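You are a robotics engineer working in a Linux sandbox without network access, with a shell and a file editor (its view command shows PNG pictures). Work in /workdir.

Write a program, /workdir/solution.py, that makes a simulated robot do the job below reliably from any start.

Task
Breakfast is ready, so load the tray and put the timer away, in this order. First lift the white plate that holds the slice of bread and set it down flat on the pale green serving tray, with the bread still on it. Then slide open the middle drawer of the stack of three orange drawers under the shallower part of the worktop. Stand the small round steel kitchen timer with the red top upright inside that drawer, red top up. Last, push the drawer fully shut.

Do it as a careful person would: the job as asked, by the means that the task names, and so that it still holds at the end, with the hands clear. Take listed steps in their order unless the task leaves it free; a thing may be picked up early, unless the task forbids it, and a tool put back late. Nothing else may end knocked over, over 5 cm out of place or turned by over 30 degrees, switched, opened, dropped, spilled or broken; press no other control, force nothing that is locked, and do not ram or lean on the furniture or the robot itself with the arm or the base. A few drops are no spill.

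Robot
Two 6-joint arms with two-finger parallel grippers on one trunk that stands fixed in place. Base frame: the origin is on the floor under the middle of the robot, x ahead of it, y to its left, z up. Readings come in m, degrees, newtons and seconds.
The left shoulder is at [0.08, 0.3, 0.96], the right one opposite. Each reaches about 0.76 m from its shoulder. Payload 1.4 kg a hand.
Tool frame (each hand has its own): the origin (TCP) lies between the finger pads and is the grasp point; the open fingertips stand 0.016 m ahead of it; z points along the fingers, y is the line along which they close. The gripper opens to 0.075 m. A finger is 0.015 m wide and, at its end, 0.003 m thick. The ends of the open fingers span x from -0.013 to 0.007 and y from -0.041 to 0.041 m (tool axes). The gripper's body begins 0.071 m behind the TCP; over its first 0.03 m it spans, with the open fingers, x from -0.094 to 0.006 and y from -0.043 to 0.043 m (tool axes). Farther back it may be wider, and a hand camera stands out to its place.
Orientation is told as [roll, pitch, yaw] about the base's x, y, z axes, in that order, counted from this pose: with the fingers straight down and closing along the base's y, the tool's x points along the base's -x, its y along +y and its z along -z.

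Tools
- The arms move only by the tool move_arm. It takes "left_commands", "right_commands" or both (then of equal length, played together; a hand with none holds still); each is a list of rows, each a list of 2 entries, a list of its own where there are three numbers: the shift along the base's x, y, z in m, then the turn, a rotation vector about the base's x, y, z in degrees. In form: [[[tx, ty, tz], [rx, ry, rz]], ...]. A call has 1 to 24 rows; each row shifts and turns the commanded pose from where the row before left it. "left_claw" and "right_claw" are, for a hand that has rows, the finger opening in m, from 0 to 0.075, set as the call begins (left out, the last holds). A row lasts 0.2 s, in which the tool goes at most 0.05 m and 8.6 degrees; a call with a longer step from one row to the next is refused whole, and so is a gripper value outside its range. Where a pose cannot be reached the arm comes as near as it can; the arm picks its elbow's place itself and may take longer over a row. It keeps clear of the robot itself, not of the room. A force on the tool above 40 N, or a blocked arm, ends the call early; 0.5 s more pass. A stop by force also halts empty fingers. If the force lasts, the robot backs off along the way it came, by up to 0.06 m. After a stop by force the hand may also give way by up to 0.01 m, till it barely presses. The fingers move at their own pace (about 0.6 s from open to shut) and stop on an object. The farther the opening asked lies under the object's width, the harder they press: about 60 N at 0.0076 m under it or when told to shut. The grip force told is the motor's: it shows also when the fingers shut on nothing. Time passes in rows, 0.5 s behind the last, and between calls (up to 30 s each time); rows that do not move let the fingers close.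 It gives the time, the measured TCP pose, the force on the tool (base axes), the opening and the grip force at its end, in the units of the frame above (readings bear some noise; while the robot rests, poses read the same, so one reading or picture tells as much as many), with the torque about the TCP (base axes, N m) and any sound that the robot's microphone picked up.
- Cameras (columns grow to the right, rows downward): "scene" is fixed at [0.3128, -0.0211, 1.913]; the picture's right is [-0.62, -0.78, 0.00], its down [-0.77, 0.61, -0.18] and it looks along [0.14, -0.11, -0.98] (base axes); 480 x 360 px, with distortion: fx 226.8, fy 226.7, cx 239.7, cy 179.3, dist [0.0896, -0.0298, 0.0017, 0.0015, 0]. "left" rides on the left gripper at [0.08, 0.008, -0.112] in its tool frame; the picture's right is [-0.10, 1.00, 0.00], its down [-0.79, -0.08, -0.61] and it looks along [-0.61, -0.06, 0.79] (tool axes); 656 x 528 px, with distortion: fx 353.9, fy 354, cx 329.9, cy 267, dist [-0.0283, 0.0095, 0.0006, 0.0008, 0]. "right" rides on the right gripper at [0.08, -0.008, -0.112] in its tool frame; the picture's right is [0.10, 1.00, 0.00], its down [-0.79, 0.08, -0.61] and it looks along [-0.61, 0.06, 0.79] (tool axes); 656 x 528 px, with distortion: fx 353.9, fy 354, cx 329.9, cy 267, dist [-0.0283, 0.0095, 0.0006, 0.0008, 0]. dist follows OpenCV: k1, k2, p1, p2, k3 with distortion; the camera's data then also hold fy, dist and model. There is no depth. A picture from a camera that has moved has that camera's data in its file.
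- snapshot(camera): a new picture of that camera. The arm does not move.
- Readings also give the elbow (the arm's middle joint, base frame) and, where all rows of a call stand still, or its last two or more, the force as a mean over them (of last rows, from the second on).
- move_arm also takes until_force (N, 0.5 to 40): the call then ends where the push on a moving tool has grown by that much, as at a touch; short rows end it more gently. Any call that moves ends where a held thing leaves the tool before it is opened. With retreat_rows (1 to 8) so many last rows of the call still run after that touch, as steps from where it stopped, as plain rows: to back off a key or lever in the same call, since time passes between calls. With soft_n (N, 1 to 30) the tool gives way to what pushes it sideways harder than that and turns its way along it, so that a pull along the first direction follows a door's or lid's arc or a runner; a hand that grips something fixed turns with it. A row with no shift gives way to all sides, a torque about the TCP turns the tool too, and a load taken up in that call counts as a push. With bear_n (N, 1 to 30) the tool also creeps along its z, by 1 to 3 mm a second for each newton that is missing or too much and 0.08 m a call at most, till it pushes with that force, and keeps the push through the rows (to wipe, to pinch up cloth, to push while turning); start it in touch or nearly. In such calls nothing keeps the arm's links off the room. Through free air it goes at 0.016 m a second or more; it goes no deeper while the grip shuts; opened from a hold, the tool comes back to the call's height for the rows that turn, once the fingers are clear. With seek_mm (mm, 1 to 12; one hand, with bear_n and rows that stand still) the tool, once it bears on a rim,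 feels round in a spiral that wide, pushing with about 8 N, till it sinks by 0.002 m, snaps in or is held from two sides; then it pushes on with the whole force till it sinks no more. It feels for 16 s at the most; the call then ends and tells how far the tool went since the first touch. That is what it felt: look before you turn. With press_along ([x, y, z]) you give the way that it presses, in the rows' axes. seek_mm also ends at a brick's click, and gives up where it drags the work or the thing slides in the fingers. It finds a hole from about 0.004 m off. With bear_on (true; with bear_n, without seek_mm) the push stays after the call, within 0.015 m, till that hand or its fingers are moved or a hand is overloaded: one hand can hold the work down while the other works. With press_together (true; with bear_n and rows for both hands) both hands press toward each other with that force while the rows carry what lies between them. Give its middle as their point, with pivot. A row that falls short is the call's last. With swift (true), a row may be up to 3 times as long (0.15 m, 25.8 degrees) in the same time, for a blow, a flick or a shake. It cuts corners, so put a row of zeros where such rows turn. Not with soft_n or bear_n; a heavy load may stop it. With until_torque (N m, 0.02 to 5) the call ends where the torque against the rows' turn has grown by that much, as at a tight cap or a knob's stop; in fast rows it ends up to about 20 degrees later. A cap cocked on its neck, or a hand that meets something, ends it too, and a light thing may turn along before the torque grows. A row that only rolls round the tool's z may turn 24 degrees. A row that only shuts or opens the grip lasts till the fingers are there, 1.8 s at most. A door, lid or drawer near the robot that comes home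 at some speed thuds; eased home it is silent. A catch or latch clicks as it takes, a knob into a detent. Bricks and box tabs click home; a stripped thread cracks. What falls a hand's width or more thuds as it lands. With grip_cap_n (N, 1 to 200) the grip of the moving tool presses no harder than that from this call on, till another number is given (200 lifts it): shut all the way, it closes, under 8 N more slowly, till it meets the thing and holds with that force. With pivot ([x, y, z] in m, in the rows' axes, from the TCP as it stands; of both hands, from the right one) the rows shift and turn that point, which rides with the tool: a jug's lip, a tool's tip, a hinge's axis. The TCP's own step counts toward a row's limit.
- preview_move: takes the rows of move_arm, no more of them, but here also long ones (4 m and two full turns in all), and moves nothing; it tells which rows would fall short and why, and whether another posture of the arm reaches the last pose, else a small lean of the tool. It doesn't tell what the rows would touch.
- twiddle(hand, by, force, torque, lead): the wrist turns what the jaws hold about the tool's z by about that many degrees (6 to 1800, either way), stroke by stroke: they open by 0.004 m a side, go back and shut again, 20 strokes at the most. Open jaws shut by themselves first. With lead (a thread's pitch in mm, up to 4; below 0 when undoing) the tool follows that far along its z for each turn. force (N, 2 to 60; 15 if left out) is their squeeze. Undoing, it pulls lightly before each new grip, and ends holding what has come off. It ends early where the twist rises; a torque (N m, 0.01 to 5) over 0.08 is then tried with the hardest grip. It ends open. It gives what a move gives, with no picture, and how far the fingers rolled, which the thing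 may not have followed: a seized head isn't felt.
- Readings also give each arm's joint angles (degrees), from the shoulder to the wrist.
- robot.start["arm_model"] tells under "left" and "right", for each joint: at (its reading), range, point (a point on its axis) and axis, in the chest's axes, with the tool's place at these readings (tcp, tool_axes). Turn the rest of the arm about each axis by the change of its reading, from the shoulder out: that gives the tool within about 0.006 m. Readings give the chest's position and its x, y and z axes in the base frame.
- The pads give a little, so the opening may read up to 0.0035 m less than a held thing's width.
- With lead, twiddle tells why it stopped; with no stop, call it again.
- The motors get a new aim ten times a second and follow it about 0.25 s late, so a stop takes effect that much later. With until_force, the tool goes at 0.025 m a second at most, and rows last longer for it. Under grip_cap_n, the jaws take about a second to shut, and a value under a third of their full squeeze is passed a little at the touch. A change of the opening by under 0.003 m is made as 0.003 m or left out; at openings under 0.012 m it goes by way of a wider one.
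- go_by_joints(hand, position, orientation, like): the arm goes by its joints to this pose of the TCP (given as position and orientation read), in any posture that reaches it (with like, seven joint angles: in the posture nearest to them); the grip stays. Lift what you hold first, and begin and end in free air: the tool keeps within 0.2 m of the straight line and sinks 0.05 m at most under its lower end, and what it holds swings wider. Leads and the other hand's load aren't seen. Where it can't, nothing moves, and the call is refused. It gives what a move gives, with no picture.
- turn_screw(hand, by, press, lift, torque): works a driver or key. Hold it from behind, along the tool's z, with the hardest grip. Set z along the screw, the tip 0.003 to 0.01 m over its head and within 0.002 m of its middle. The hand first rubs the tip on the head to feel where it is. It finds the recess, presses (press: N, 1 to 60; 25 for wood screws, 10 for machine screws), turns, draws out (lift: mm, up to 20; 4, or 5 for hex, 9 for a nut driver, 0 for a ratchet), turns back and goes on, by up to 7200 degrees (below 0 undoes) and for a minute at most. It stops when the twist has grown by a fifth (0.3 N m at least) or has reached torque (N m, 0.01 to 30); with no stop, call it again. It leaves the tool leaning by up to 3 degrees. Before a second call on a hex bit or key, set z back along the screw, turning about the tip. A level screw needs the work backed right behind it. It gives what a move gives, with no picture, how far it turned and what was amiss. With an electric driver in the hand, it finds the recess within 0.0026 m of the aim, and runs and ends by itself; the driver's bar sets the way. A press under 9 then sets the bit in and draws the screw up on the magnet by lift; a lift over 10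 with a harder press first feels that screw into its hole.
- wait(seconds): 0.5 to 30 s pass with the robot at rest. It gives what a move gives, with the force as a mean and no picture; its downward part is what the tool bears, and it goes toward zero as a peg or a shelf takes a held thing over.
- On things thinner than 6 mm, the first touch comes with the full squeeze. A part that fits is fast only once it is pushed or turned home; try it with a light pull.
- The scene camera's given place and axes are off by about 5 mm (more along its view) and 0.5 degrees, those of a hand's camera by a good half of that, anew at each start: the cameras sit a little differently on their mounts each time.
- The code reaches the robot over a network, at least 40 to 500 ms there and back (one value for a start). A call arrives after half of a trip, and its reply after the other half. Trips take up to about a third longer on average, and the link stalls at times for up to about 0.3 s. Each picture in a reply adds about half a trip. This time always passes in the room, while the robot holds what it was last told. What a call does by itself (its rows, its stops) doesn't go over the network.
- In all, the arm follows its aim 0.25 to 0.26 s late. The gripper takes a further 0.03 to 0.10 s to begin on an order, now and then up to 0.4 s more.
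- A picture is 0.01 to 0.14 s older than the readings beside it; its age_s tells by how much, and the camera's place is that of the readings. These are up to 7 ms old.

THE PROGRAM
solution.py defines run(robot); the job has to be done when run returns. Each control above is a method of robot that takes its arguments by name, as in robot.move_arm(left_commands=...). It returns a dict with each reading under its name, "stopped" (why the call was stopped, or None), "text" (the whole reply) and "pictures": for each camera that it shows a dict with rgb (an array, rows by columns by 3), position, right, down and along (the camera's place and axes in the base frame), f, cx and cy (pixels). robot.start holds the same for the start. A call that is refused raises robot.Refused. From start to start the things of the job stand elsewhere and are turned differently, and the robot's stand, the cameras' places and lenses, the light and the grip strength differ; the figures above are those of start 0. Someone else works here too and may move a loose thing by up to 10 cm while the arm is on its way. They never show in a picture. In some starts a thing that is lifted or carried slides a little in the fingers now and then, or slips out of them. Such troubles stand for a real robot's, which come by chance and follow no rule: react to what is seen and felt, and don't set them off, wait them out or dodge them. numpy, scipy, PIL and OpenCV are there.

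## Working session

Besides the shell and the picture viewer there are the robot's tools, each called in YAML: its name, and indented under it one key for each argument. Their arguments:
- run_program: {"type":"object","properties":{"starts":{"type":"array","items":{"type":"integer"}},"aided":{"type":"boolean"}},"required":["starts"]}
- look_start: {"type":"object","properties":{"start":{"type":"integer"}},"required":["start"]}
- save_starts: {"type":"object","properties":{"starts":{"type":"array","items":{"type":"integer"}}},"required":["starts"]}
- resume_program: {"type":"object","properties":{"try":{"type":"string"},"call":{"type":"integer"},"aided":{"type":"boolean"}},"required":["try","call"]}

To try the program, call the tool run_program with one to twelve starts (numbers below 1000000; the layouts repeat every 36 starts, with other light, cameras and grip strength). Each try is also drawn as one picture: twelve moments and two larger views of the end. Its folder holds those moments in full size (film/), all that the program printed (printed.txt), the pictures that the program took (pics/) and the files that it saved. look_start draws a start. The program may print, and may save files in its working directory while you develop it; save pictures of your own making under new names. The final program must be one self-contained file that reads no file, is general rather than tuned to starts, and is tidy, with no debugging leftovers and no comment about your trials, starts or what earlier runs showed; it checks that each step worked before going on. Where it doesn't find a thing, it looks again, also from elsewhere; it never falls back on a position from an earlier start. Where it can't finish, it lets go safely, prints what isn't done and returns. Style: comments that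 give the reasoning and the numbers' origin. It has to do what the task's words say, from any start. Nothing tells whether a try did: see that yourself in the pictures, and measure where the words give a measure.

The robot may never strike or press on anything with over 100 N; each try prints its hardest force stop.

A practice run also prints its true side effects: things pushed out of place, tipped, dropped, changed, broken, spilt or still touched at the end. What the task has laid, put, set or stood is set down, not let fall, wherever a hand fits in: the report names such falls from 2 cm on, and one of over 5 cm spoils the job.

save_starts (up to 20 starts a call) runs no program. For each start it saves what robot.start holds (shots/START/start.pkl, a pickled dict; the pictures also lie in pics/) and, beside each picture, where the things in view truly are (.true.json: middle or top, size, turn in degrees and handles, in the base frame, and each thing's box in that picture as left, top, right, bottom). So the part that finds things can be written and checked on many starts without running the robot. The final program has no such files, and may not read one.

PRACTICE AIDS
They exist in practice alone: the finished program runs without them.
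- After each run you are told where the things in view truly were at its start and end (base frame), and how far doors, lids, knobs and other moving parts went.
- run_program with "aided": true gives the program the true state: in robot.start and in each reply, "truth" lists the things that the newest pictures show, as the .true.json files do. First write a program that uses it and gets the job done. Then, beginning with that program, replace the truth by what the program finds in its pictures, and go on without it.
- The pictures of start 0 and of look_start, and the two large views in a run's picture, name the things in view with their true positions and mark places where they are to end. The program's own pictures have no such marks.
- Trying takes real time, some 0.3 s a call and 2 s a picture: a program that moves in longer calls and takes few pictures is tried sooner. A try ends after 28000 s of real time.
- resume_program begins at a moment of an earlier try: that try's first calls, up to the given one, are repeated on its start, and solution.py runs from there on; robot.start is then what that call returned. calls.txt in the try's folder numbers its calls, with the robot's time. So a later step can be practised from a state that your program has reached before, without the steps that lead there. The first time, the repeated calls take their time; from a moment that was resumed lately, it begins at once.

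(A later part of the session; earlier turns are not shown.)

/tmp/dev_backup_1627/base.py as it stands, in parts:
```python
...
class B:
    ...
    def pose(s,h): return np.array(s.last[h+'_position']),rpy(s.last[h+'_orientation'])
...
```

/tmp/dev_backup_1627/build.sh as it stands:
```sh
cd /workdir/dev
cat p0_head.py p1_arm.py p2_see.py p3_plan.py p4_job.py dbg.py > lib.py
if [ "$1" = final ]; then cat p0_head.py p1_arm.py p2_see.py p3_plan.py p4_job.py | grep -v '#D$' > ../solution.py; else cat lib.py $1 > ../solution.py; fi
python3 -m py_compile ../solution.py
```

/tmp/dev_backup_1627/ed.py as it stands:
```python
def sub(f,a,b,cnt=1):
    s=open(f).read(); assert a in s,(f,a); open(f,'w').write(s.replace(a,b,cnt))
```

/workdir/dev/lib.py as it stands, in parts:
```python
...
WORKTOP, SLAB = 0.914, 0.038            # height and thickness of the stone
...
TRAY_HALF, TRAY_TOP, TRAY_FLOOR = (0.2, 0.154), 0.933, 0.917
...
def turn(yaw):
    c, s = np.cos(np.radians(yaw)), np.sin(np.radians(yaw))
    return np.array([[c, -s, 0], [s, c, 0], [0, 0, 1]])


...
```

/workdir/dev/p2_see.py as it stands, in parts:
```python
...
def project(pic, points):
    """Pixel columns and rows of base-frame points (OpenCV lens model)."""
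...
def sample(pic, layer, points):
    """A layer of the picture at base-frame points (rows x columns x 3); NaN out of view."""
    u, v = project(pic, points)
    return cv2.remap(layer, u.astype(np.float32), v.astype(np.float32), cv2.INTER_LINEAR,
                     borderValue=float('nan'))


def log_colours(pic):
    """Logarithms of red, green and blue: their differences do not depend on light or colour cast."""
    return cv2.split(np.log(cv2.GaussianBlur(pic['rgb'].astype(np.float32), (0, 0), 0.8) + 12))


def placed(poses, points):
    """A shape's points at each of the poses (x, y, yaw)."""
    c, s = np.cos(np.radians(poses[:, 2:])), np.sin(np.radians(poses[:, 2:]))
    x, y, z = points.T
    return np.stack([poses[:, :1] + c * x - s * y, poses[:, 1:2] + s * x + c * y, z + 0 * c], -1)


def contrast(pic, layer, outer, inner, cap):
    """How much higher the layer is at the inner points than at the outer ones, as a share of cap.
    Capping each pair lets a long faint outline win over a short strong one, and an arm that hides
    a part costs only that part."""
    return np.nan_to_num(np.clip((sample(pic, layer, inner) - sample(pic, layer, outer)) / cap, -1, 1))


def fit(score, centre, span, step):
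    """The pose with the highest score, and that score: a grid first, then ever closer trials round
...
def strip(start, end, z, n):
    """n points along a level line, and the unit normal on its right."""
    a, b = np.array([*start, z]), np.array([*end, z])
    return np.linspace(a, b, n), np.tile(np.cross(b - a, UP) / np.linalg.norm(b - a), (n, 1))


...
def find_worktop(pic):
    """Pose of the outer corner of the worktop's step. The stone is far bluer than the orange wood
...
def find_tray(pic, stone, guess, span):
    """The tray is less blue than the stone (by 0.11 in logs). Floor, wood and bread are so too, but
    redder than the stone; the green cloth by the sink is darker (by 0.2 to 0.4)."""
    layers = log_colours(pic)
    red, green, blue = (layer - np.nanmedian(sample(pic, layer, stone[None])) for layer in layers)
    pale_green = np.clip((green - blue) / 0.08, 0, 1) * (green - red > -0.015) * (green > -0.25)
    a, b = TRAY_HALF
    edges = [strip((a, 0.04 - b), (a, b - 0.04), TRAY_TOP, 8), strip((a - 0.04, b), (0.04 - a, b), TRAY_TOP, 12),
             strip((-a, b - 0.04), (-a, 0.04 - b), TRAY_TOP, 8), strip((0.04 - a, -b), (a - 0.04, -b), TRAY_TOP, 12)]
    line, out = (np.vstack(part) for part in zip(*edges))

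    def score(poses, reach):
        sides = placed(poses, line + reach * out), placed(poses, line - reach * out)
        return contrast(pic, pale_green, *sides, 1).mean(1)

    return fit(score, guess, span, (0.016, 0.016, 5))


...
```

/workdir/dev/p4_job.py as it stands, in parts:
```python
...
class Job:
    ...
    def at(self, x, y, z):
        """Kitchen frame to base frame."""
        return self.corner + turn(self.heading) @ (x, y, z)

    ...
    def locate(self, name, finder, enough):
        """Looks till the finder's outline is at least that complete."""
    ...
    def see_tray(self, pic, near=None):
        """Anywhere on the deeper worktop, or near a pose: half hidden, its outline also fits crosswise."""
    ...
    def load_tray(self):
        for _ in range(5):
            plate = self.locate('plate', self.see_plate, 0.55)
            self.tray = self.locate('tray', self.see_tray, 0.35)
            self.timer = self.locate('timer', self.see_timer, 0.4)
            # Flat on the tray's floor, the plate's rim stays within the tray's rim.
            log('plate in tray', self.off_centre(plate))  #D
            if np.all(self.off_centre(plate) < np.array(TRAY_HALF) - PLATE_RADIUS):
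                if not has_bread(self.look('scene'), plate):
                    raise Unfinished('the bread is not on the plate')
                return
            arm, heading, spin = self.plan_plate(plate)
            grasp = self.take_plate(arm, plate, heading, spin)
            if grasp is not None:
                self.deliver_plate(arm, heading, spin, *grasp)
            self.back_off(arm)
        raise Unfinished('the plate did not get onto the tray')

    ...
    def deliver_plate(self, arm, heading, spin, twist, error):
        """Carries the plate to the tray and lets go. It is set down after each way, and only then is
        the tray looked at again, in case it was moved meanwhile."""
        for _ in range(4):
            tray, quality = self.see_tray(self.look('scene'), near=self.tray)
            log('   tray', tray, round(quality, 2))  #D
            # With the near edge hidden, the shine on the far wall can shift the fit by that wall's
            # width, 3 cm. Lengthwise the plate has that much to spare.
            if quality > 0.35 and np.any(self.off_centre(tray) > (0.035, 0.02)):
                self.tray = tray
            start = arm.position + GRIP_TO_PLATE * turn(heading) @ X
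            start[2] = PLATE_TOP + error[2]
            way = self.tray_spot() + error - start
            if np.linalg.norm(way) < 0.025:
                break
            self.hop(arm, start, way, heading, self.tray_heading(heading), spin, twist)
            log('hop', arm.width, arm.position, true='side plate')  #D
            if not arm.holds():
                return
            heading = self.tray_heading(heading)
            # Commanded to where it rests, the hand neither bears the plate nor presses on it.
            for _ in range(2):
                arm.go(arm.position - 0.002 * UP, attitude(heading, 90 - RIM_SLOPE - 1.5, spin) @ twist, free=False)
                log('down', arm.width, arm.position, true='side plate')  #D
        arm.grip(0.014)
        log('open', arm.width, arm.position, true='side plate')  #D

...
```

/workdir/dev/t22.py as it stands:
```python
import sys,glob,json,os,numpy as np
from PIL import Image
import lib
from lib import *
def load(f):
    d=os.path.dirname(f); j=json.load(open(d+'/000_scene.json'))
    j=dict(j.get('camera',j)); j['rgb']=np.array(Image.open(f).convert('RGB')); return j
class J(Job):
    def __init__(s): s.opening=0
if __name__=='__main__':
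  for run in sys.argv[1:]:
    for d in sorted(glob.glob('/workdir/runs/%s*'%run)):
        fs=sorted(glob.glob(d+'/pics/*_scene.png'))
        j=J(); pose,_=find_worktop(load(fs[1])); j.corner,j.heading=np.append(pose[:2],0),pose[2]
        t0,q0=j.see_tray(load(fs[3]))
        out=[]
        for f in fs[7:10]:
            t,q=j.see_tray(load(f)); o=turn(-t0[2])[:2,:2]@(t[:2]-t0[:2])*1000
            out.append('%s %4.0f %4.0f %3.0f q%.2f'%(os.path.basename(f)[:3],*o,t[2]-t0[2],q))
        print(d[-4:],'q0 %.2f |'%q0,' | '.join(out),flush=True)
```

```bash
cd /workdir/dev; PYTHONPATH=. python3 - <<'E'
from ed import sub
sub('p2_see.py','''    pale_green = np.clip((green - blue) / 0.08, 0, 1) * (green - red > -0.015) * (green > -0.25)
''','''    pale_green = np.clip((green - blue - 0.04) / 0.04, 0, 1) * (green - red > -0.015) * (green > -0.25)
    # The far wall, 25 mm wide, shines white. That strip is filled in, or its foot passes for the edge.
    pixels = 2 * round(0.0125 * pic['f'] / np.linalg.norm(np.append(guess[:2], TRAY_TOP) - pic['position'])) + 1
    pale_green = cv2.morphologyEx(pale_green, cv2.MORPH_CLOSE, np.ones((pixels, pixels), np.uint8))
''')
sub('p4_job.py','''            # With the near edge hidden, the shine on the far wall can shift the fit by that wall's
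            # width, 3 cm. Lengthwise the plate has that much to spare.
''','''            # With the near edge behind the arm the fit is less sure lengthwise, where the plate
            # also has more room to spare.
''')
E
bash build.sh final; cat > t28.py <<'E'
from t22 import *
import cv2
from multiprocessing import Pool
def one(d):
    f=d+'/pics/000_scene.png'; pic=load(f)
    tr=[np.array([*t['top'][:2],t['yaw']]) for t in json.load(open(d+'/pics/000_scene.true.json'))['things'] if t['name']=='serving tray' and 'top' in t][0]
    j=J(); pose,_=find_worktop(pic); j.corner,j.heading=np.append(pose[:2],0),pose[2]
    t,q=j.see_tray(pic)
    c=np.array([[.23,.18,0],[.23,-.18,0],[-.23,-.18,0],[-.23,.18,0]])@turn(tr[2]).T+(*tr[:2],0.93)
    u,v=project(pic,c); s=project(pic,j.at(0.3,0.1,WORKTOP)); im=pic['rgb'].copy()
    cv2.fillPoly(im,[np.int32(np.c_[u,v])],(40,40,40)); t2,q2=j.see_tray(dict(pic,rgb=im))
    return np.linalg.norm(t[:2]-tr[:2])*1000,abs((t[2]-tr[2]+90)%180-90),q,q2
if __name__=='__main__':
    ds=sorted(glob.glob('/workdir/shots/*'))
    with Pool(2) as p: R=np.array(p.map(one,ds))
    print(len(R)); print(np.percentile(R,[0,10,50,90,100],axis=0).round(2))
    for d,r in zip(ds,R):
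        if r[0]>22 or r[2]<0.45 or r[3]>0.3: print(d,r.round(2))
E
time OMP_NUM_THREADS=1 OPENBLAS_NUM_THREADS=1 python3 t28.py
```

```text
76
[[ 1.34  0.14  0.36  0.  ]
 [ 3.77  0.46  0.6   0.01]
 [ 9.22  1.19  0.85  0.03]
 [16.7   2.01  0.97  0.09]
 [25.99  6.48  1.    0.14]]
/workdir/shots/109 [5.64 2.22 0.36 0.1 ]
/workdir/shots/114 [25.99  1.05  0.69  0.03]
/workdir/shots/12 [22.88  1.31  0.58  0.04]
/workdir/shots/130 [24.66  1.97  0.7   0.1 ]
/workdir/shots/138 [1.34 6.48 0.44 0.05]
real	4m12.112s
user	5m43.978s
sys	2m9.842s
```

```bash
cd /workdir/dev; cat > t29.py <<'E'
from t22 import *
import cv2,pickle
it=pickle.load(open('/tmp/tray_items.pkl','rb')); R=pickle.load(open('/tmp/tray_R2.pkl','rb'))[:,3]
first=[i for i in np.argsort(R[:,3]) if it[i][0][-13:-10]=='008'][:3]
cases=['/workdir/shots/109/pics/000_scene.png','/workdir/shots/138/pics/000_scene.png']+[it[i][0] for i in first]+[it[np.argmin(R[:,3])][0]]
tiles=[];tiles2=[]
for f in cases:
    pic=load(f); j=J(); pose,_=find_worktop(pic); j.corner,j.heading=np.append(pose[:2],0),pose[2]
    t,q=j.see_tray(pic)
    stone=np.array([j.at(x,y,WORKTOP) for x in np.linspace(0.17,0.45,8) for y in np.linspace(-0.25,0.25,8)])
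    red,green,blue=(l-np.nanmedian(sample(pic,l,stone[None])) for l in log_colours(pic))
    pg=(np.clip((green-blue-.04)/0.04,0,1)*(green-red>-0.015)*(green>-0.25)).astype(np.float32)
    g=np.mgrid[0.3:-0.3:300j,0.3:-0.3:300j]; P=np.stack([g[0],g[1],0*g[0]+TRAY_TOP],-1)@turn(j.heading).T+np.append(t[:2],0)
    print(f,round(q,2),[np.nanmedian(sample(pic,l,P[80:220,100:200])).round(3) for l in (green-blue,green-red,green)])
    a=np.nan_to_num(sample(pic,pg,P)); a=cv2.cvtColor((a*255).astype(np.uint8),cv2.COLOR_GRAY2BGR)
    b=np.dstack([np.nan_to_num(sample(pic,pic['rgb'][...,k].astype(np.float32),P)) for k in (2,1,0)]).astype(np.uint8)
    c=np.array([[.2,.154,0],[.2,-.154,0],[-.2,-.154,0],[-.2,.154,0]])@turn(t[2]-j.heading).T
    for im in (a,b): cv2.polylines(im,[np.int32(np.c_[150-c[:,1]*500,150-c[:,0]*500])],True,(0,0,255),1)
    tiles.append(a); tiles2.append(b)
cv2.imwrite('/tmp/m.png',np.vstack([np.hstack(tiles),np.hstack(tiles2)]))
E
python3 t29.py
```

```text
/workdir/shots/109/pics/000_scene.png 0.36 [0.175, 0.011, -0.08]
/workdir/shots/138/pics/000_scene.png 0.44 [0.046, 0.001, 0.001]
/workdir/runs/052_start3027/pics/008_scene.png 0.48 [0.115, 0.006, -0.253]
/workdir/runs/044_start3027/pics/008_scene.png 0.52 [0.124, 0.007, -0.259]
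/workdir/runs/043_start2035/pics/008_scene.png 0.56 [0.094, 0.036, 0.043]
/workdir/runs/052_start3027/pics/028_scene.png 0.28 [0.093, -0.003, -0.405]
```

View /tmp/m.png

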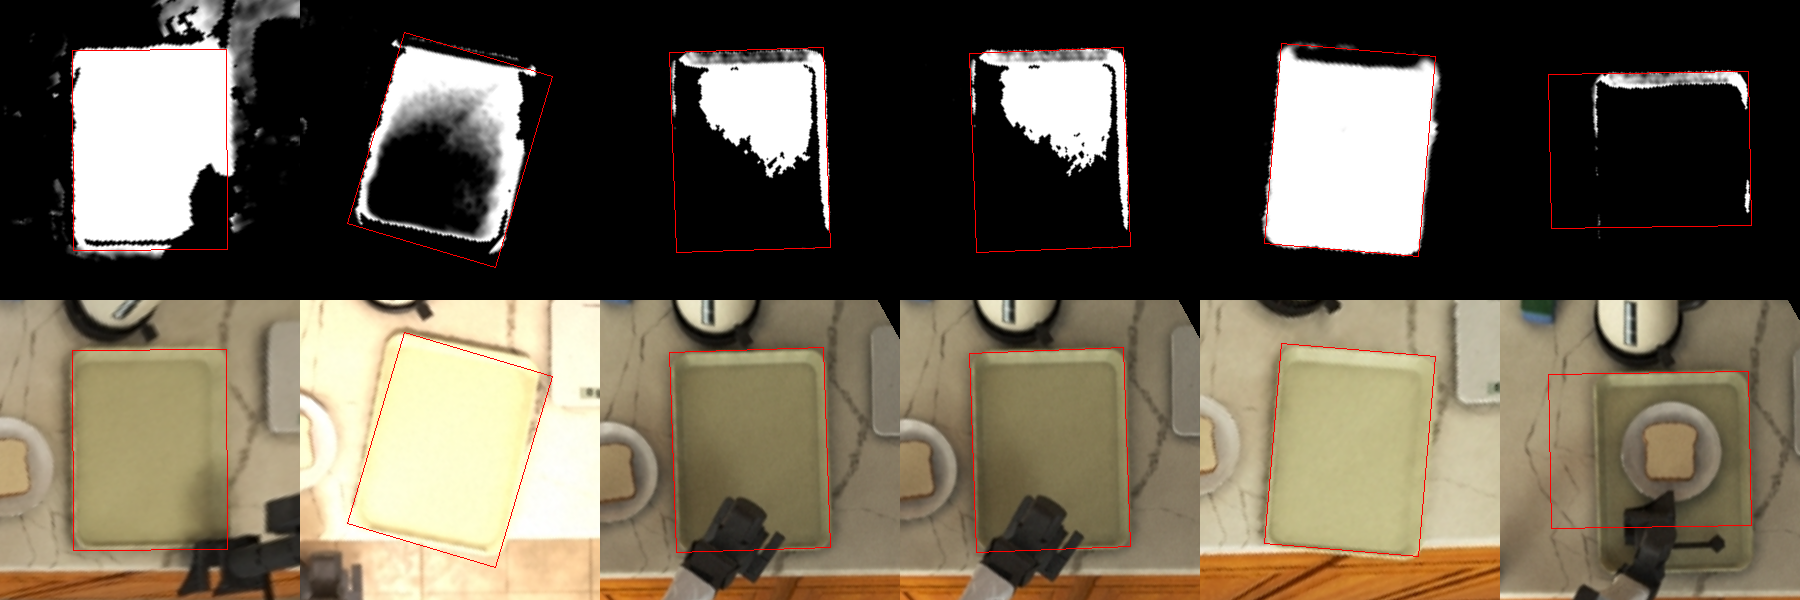

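```bash
cd /workdir/dev; cat > t30.py <<'E'
from t22 import *
import cv2,pickle
from multiprocessing import Pool
a,b=TRAY_HALF
edges=[strip((a,0.04-b),(a,b-0.04),TRAY_TOP,8),strip((a-0.04,b),(0.04-a,b),TRAY_TOP,12),strip((-a,b-0.04),(-a,0.04-b),TRAY_TOP,8),strip((0.04-a,-b),(a-0.04,-b),TRAY_TOP,12)]
line,out=(np.vstack(p) for p in zip(*edges))
def finder(pic,L,guess,span,level,dark):
    red,green,blue=L
    pg=(np.clip((green-blue)/level-1,0,1)*(green-red>-0.015)*(green>dark)).astype(np.float32)
    n=2*round(0.0125*pic['f']/np.linalg.norm(np.append(guess[:2],WORKTOP)-pic['position']))+1
    pg=cv2.morphologyEx(pg,cv2.MORPH_CLOSE,np.ones((n,n),np.uint8))
    def score(poses,reach):
        return contrast(pic,pg,placed(poses,line+reach*out),placed(poses,line-reach*out),1).mean(1)
    return fit(score,guess,span,(0.016,0.016,5))
V=[(.04,-.25),(.02,-.6),(.04,-.6),(.07,-.6)]
def one(it):
    f,pose,tr=it; pic=load(f); j=J()
    if pose is None: pose,_=find_worktop(pic)
    j.corner,j.heading=np.append(pose[:2],0),pose[2]
    stone=np.array([j.at(x,y,WORKTOP) for x in np.linspace(0.17,0.45,8) for y in np.linspace(-0.25,0.25,8)])
    L=[l-np.nanmedian(sample(pic,l,stone[None])) for l in log_colours(pic)]
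    r=[]
    for v in V:
        t,q=finder(pic,L,tr+(0.005,-0.007,2),(0.064,0.048,10),*v)
        yaw=j.heading+(tr[2]-j.heading+90)%180-90
        r.append([*(turn(-yaw)[:2,:2]@(t[:2]-tr[:2])*1000),(t[2]-tr[2]+90)%180-90,q])
    return r
if __name__=='__main__':
    items=pickle.load(open('/tmp/tray_items.pkl','rb'))
    for d in sorted(glob.glob('/workdir/shots/*')):
        items.append((d+'/pics/000_scene.png',None,[np.array([*t['top'][:2],t['yaw']]) for t in json.load(open(d+'/pics/000_scene.true.json'))['things'] if t['name']=='serving tray' and 'top' in t][0]))
    with Pool(2) as p: R=np.array(p.map(one,items))
    g=np.unique([os.path.dirname(i[0]) for i in items],return_inverse=True)[1]
    first=np.r_[True,g[1:]!=g[:-1]]
    for ks in ([0],[1],[2],[3],[1,2],[2,3],[1,2,3]):
        S=R[:,ks]; r=S[np.arange(len(S)),S[...,3].argmax(1)]; e=np.hypot(r[:,0],r[:,1]); d=np.abs(r[:,:2]-r[first][np.cumsum(first)-1,:2])
        print([V[k] for k in ks],'>20:',(e>20).sum(),'>28:',(e>28).sum(),'jump x>15/>20/max',(d[:,0]>15).sum(),(d[:,0]>20).sum(),d[:,0].max().round(),'y max',d[:,1].max().round(),'yaw',abs(r[:,2]).max().round(1),'q',np.percentile(r[:,3],[0,2,10,50]).round(2),'first min',r[first,3].min().round(2))
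E
time OMP_NUM_THREADS=1 OPENBLAS_NUM_THREADS=1 python3 t30.py
```

```text
[(0.04, -0.25)] >20: 29 >28: 5 jump x>15/>20/max 3 3 29.0 y max 4.0 yaw 6.4 q [0.31 0.49 0.64 0.84] first min 0.36
[(0.02, -0.6)] >20: 95 >28: 20 jump x>15/>20/max 18 4 30.0 y max 40.0 yaw 14.8 q [0.22 0.32 0.38 0.52] first min 0.25
[(0.04, -0.6)] >20: 64 >28: 8 jump x>15/>20/max 5 3 29.0 y max 19.0 yaw 6.4 q [0.3  0.44 0.52 0.72] first min 0.3
[(0.07, -0.6)] >20: 76 >28: 26 jump x>15/>20/max 38 38 40.0 y max 9.0 yaw 3.3 q [0.28 0.34 0.4  0.57] first min 0.28
[(0.02, -0.6), (0.04, -0.6)] >20: 70 >28: 11 jump x>15/>20/max 4 2 31.0 y max 21.0 yaw 5.6 q [0.3  0.45 0.52 0.72] first min 0.3
[(0.04, -0.6), (0.07, -0.6)] >20: 54 >28: 8 jump x>15/>20/max 7 7 34.0 y max 16.0 yaw 6.4 q [0.44 0.5  0.58 0.75] first min 0.44
[(0.02, -0.6), (0.04, -0.6), (0.07, -0.6)] >20: 59 >28: 11 jump x>15/>20/max 7 7 34.0 y max 21.0 yaw 5.6 q [0.45 0.51 0.58 0.76] first min 0.46
real	6m44.673s
user	6m44.653s
sys	2m2.298s
```

```bash
cd /workdir/dev; PYTHONPATH=. python3 - <<'E'
from ed import sub
sub('p4_job.py',"self.tray = self.locate('tray', self.see_tray, 0.35)","self.tray = self.locate('tray', self.see_tray, 0.3)")
sub('p2_see.py','''    """The tray is less blue than the stone (by 0.11 in logs). Floor, wood and bread are so too, but
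    redder than the stone; the green cloth by the sink is darker (by 0.2 to 0.4)."""''','''    """The tray is less blue than the stone (by 0.11 in logs). Floor, wood and bread are so too, but
    redder than the stone; shadows and the green cloth by the sink are darker (by 0.2 to 0.4)."""''')
E
bash build.sh final; python3 unused.py; awk 'length>120' ../solution.py; diff final_055.py ../solution.py
```

```text
unused method __init__
unused method __init__
unused def run
420c420
< def find_tray(pic, stone, centre, span):
---
> def find_tray(pic, stone, guess, span):
422c422
<     redder than the stone; the green cloth by the sink is darker (by 0.2 to 0.4)."""
---
>     redder than the stone; shadows and the green cloth by the sink are darker (by 0.2 to 0.4)."""
425c425,428
<     pale_green = np.clip((green - blue) / 0.08, 0, 1) * (green - red > -0.015) * (green > -0.25)
---
>     pale_green = np.clip((green - blue - 0.04) / 0.04, 0, 1) * (green - red > -0.015) * (green > -0.25)
>     # The far wall, 25 mm wide, shines white. That strip is filled in, or its foot passes for the edge.
>     pixels = 2 * round(0.0125 * pic['f'] / np.linalg.norm(np.append(guess[:2], TRAY_TOP) - pic['position'])) + 1
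>     pale_green = cv2.morphologyEx(pale_green, cv2.MORPH_CLOSE, np.ones((pixels, pixels), np.uint8))
435c438
<     return fit(score, (*centre[:2], 0), (span, span, 90), (0.016, 0.016, 5))
---
>     return fit(score, guess, span, (0.016, 0.016, 5))
630a634,637
>     def off_centre(self, point):
>         """How far a point is from the tray's middle, lengthwise and crosswise."""
>         return np.abs(turn(-self.tray[2])[:2, :2] @ (point[:2] - self.tray[:2]))
> 
746c753,754
<     def see_tray(self, pic):
---
>     def see_tray(self, pic, near=None):
>         """Anywhere on the deeper worktop, or near a pose: half hidden, its outline also fits crosswise."""
749c757,758
<         pose, quality = find_tray(pic, stone, self.at(0.22, -0.45, 0), 0.3)
---
>         anywhere = (*self.at(0.22, -0.45, 0)[:2], 0), (0.3, 0.3, 90)
>         pose, quality = find_tray(pic, stone, *(anywhere if near is None else (near, (0.12, 0.12, 40))))
778c787
<             self.tray = self.locate('tray', self.see_tray, 0.35)
---
>             self.tray = self.locate('tray', self.see_tray, 0.3)
781,782c790
<             offset = turn(-self.tray[2])[:2, :2] @ (plate - self.tray[:2])
<             if np.all(np.abs(offset) < np.array(TRAY_HALF) - PLATE_RADIUS):
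---
>             if np.all(self.off_centre(plate) < np.array(TRAY_HALF) - PLATE_RADIUS):
865,866c873,876
<             tray, quality = self.see_tray(self.look('scene'))
<             if quality > 0.4 and np.linalg.norm(tray[:2] - self.tray[:2]) > 0.02:
---
>             tray, quality = self.see_tray(self.look('scene'), near=self.tray)
>             # With the near edge behind the arm the fit is less sure lengthwise, where the plate
>             # also has more room to spare.
>             if quality > 0.35 and np.any(self.off_centre(tray) > (0.035, 0.02)):
```

run_program:
  starts: [109,138,3027,2027,5014]

```text
start 109: the program ran to its end; ended at 498 s after 300 calls; force stops 0; side effects: none; picture: runs/057_start109/film.png
truly, at the start (base frame, m): side plate middle [0.65, 0.14, 0.924], turned -90.0 degrees; serving tray top [0.689, -0.156, 0.917], turned -178.0 degrees; linen drawer middle [0.813, 0.542, 0.535], slid to 0.0 (shut 0.0, open 0.4); dial middle [0.495, 0.24, 0.962], turned to 0.0 degrees (shut 0.0, open 355.0); serving tray middle [0.689, -0.156, 0.923], turned -179.0 degrees; tea drawer middle [0.657, -0.49, 0.767], slid to 0.0 (shut 0.0, open 0.4); slice of bread middle [0.649, 0.14, 0.927]; saucer middle [0.57, -0.65, 0.924], turned -90.0 degrees; tea bag middle [0.57, -0.65, 0.924], turned -90.0 degrees; tea bag middle [0.57, -0.65, 0.932], turned -65.0 degrees; utensil drawer middle [0.657, 0.017, 0.767], slid to 0.0 (shut 0.0, open 0.4)
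truly, at the end (base frame, m): side plate middle [0.718, -0.155, 0.927], turned -112.0 degrees; serving tray top [0.689, -0.156, 0.917], turned -178.0 degrees; linen drawer middle [0.813, 0.542, 0.535], slid to 0.0 (shut 0.0, open 0.4); kitchen timer middle [0.852, 0.532, 0.47], turned -60.0 degrees
truly, parts that move: linen drawer slides from 0 (shut) to 400 (open) mm: 0 at the start, 0 to 373.6 on the way, 0 at the end; dial turns from 0 (shut) to 355 (open) degrees: 0 at the start, 0 to 0 on the way, 0 at the end; tea drawer slides from 0 (shut) to 400 (open) mm: 0 at the start, 0 to 0 on the way, 0 at the end; utensil drawer slides from 0 (shut) to 400 (open) mm: 0 at the start, 0 to 0 on the way, 0 at the end; kettle switch turns from 0 (shut) to 14 (open) degrees: 0 at the start, 0 to 0 on the way, 0 at the end; kettle lid turns from 0 (shut) to 82 (open) degrees: -0 at the start, -0 to -0 on the way, -0 at the end; cutlery drawer slides from 0 (shut) to 400 (open) mm: 0 at the start, 0 to 0 on the way, -0 at the end; disposal switch turns from -7 (shut) to 7 (open) degrees: -7 at the start, -7 to -7 on the way, -7 at the end

start 138: the program ran to its end; ended at 361 s after 210 calls; force stops 0; side effects: none; picture: runs/057_start138/film.png
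truly, at the start (base frame, m): side plate middle [0.65, -0.21, 0.924], turned -90.0 degrees; serving tray top [0.643, -0.531, 0.917], turned -11.0 degrees; linen drawer middle [0.813, 0.192, 0.535], slid to 0.0 (shut 0.0, open 0.4); kitchen timer middle [0.495, -0.11, 0.931], turned -90.0 degrees; dial middle [0.495, -0.11, 0.962], turned to 0.0 degrees (shut 0.0, open 355.0); slice of bread middle [0.649, -0.21, 0.927]; utensil drawer middle [0.657, -0.333, 0.767], slid to 0.0 (shut 0.0, open 0.4); serving tray middle [0.643, -0.531, 0.923], turned -12.0 degrees; cutlery drawer middle [0.816, 0.192, 0.767], slid to 0.0 (shut 0.0, open 0.4)
truly, at the end (base frame, m): side plate middle [0.692, -0.54, 0.927], turned -107.0 degrees; serving tray top [0.643, -0.531, 0.917], turned -10.0 degrees; kitchen timer middle [0.911, 0.202, 0.47], turned -46.0 degrees
truly, parts that move: linen drawer slides from 0 (shut) to 400 (open) mm: 0 at the start, 0 to 366.2 on the way, 0 at the end; dial turns from 0 (shut) to 355 (open) degrees: 0 at the start, 0 to 1 on the way, 1 at the end; utensil drawer slides from 0 (shut) to 400 (open) mm: 0 at the start, 0 to 0 on the way, 0 at the end; cutlery drawer slides from 0 (shut) to 400 (open) mm: 0 at the start, 0 to 0 on the way, -0 at the end; kettle switch turns from 0 (shut) to 14 (open) degrees: 0 at the start, 0 to 0 on the way, 0 at the end; kitchen scale tare button slides from 0 (shut) to 2 (open) mm: -0 at the start, -0 to -0 on the way, -0 at the end; disposal switch turns from -7 (shut) to 7 (open) degrees: -7 at the start, -7 to -7 on the way, -7 at the end; pan drawer slides from 0 (shut) to 400 (open) mm: 0 at the start, 0 to 0 on the way, 0 at the end

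start 3027: the program ran to its end; ended at 406 s after 204 calls; force stops 0; side effects: none; picture: runs/057_start3027/film.png
truly, at the start (base frame, m): side plate middle [0.417, -0.502, 0.924], turned -135.0 degrees; serving tray top [0.24, -0.735, 0.917], turned -43.0 degrees; linen drawer middle [0.816, -0.333, 0.535], slid to 0.0 (shut 0.0, open 0.4); kitchen timer middle [0.378, -0.322, 0.931], turned -135.0 degrees; serving tray middle [0.24, -0.735, 0.923], turned -44.0 degrees; utensil drawer middle [0.335, -0.595, 0.767], slid to 0.0 (shut 0.0, open 0.4); slice of bread middle [0.416, -0.502, 0.927]; kettle switch middle [0.4, -0.877, 0.952], turned to 0.0 degrees (shut 0.0, open 14.0); dial middle [0.378, -0.322, 0.962], turned to 0.0 degrees (shut 0.0, open 355.0); kettle middle [0.485, -0.929, 1.028], turned -135.0 degrees; kettle base middle [0.508, -0.907, 0.925], turned -135.0 degrees; tea drawer middle [-0.024, -0.953, 0.767], slid to 0.0 (shut 0.0, open 0.4)
truly, at the end (base frame, m): side plate middle [0.269, -0.756, 0.927], turned -148.0 degrees; serving tray top [0.24, -0.735, 0.917], turned -43.0 degrees; linen drawer middle [0.816, -0.333, 0.535], slid to 0.0 (shut 0.0, open 0.4); serving tray middle [0.24, -0.735, 0.923], turned -44.0 degrees; slice of bread middle [0.272, -0.757, 0.93]; utensil drawer middle [0.335, -0.595, 0.767], slid to 0.0 (shut 0.0, open 0.4); kettle switch middle [0.4, -0.877, 0.952], turned to 0.0 degrees (shut 0.0, open 14.0)
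truly, parts that move: linen drawer slides from 0 (shut) to 400 (open) mm: 0 at the start, 0 to 373.2 on the way, 0 at the end; utensil drawer slides from 0 (shut) to 400 (open) mm: 0 at the start, 0 to 0 on the way, 0 at the end; kettle switch turns from 0 (shut) to 14 (open) degrees: 0 at the start, 0 to 0 on the way, 0 at the end; dial turns from 0 (shut) to 355 (open) degrees: 0 at the start, 0 to 0 on the way, 0 at the end; tea drawer slides from 0 (shut) to 400 (open) mm: 0 at the start, 0 to 0 on the way, 0 at the end; kettle lid turns from 0 (shut) to 82 (open) degrees: -0 at the start, -0 to -0 on the way, -0 at the end; kitchen scale tare button slides from 0 (shut) to 2 (open) mm: -0 at the start, -0 to -0 on the way, -0 at the end; cutlery drawer slides from 0 (shut) to 400 (open) mm: 0 at the start, 0 to 0 on the way, -0 at the end

start 2027: the program ran to its end; ended at 314 s after 204 calls; force stops 0; side effects: none; picture: runs/057_start2027/film.png
truly, at the start (base frame, m): side plate middle [0.65, -0.26, 0.924], turned -90.0 degrees; serving tray top [0.683, -0.543, 0.917], turned -175.0 degrees; linen drawer middle [0.813, 0.142, 0.535], slid to 0.0 (shut 0.0, open 0.4); kitchen timer middle [0.495, -0.16, 0.931], turned -90.0 degrees; dial middle [0.495, -0.16, 0.962], turned to 0.0 degrees (shut 0.0, open 355.0); slice of bread middle [0.649, -0.26, 0.927]; utensil drawer middle [0.657, -0.383, 0.767], slid to 0.0 (shut 0.0, open 0.4); serving tray middle [0.683, -0.543, 0.923], turned -176.0 degrees
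truly, at the end (base frame, m): side plate middle [0.72, -0.542, 0.927], turned -106.0 degrees; serving tray top [0.683, -0.543, 0.917], turned -175.0 degrees; kitchen timer middle [0.902, 0.152, 0.47], turned -75.0 degrees
truly, parts that move: linen drawer slides from 0 (shut) to 400 (open) mm: 0 at the start, 0 to 362.8 on the way, 0 at the end; dial turns from 0 (shut) to 355 (open) degrees: 0 at the start, 0 to 0 on the way, 0 at the end; utensil drawer slides from 0 (shut) to 400 (open) mm: 0 at the start, 0 to 0 on the way, 0 at the end; kettle switch turns from 0 (shut) to 14 (open) degrees: 0 at the start, 0 to 0 on the way, 0 at the end; kettle lid turns from 0 (shut) to 82 (open) degrees: -0 at the start, -0 to -0 on the way, -0 at the end; cutlery drawer slides from 0 (shut) to 400 (open) mm: 0 at the start, 0 to 0 on the way, -0 at the end; pan drawer slides from 0 (shut) to 400 (open) mm: 0 at the start, 0 to 0 on the way, 0 at the end

start 5014: the program ran to its end; ended at 297 s after 185 calls; force stops 0; side effects: none; picture: runs/057_start5014/film.png
truly, at the start (base frame, m): side plate middle [0.65, -0.26, 0.924], turned -90.0 degrees; serving tray top [0.65, -0.574, 0.917], turned -6.0 degrees; linen drawer middle [0.813, 0.142, 0.535], slid to 0.0 (shut 0.0, open 0.4); kitchen timer middle [0.495, -0.16, 0.931], turned -90.0 degrees; dial middle [0.495, -0.16, 0.962], turned to 0.0 degrees (shut 0.0, open 355.0); slice of bread middle [0.649, -0.26, 0.927]; utensil drawer middle [0.657, -0.383, 0.767], slid to 0.0 (shut 0.0, open 0.4); serving tray middle [0.65, -0.574, 0.923], turned -7.0 degrees
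truly, at the end (base frame, m): side plate middle [0.69, -0.564, 0.927], turned -97.0 degrees; serving tray top [0.65, -0.574, 0.917], turned -6.0 degrees; linen drawer middle [0.813, 0.142, 0.535], slid to 0.0 (shut 0.0, open 0.4); kitchen timer middle [0.91, 0.133, 0.47], turned -71.0 degrees
truly, parts that move: linen drawer slides from 0 (shut) to 400 (open) mm: 0 at the start, 0 to 363.1 on the way, 0 at the end; dial turns from 0 (shut) to 355 (open) degrees: 0 at the start, 0 to 0.7 on the way, 0.6 at the end; utensil drawer slides from 0 (shut) to 400 (open) mm: 0 at the start, 0 to 0 on the way, 0 at the end; kettle switch turns from 0 (shut) to 14 (open) degrees: 0 at the start, 0 to 0 on the way, 0 at the end; tea drawer slides from 0 (shut) to 400 (open) mm: 0 at the start, 0 to 0 on the way, 0 at the end; disposal switch turns from -7 (shut) to 7 (open) degrees: -7 at the start, -7 to -7 on the way, -7 at the end; cutlery drawer slides from 0 (shut) to 400 (open) mm: 0 at the start, 0 to 0 on the way, -0 at the end; pan drawer slides from 0 (shut) to 400 (open) mm: 0 at the start, 0 to 0 on the way, 0 at the end
```

```bash
cd /workdir; cat runs/057_*/printed.txt; ls runs/057_start109/pics | grep png | tr '\n' ' '; grep -n "go_by_joints\|snapshot" runs/057_start109/calls.txt | cut -d: -f2 | tr '\n' ';'
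```

```text
000_left.png 000_right.png 000_scene.png 006_scene.png 007_scene.png 008_scene.png 009_scene.png 014_right.png 015_scene.png 017_right.png 018_scene.png 024_scene.png 029_scene.png 038_scene.png 039_scene.png 040_scene.png 041_scene.png 242_scene.png 246_left.png 248_left.png 250_left.png 286_scene.png 2 4.2 s go_by_joints;4 8.4 s go_by_joints;5 8.6 s snapshot;6 14.3 s snapshot;7 15.7 s snapshot;8 17.6 s snapshot;12 28.4 s snapshot;13 30.4 s snapshot;15 32.9 s snapshot;16 33.4 s snapshot;21 41.5 s snapshot;25 49.9 s snapshot;31 64.2 s go_by_joints;32 64.5 s snapshot;33 65.4 s snapshot;34 66.5 s snapshot;35 67.0 s snapshot;125 204.6 s go_by_joints;209 332.1 s go_by_joints;210 332.3 s snapshot;213 358.3 s snapshot;215 362.3 s snapshot;217 364.7 s snapshot;250 414.3 s go_by_joints;251 414.6 s snapshot;300 498.0 s go_by_joints;
```

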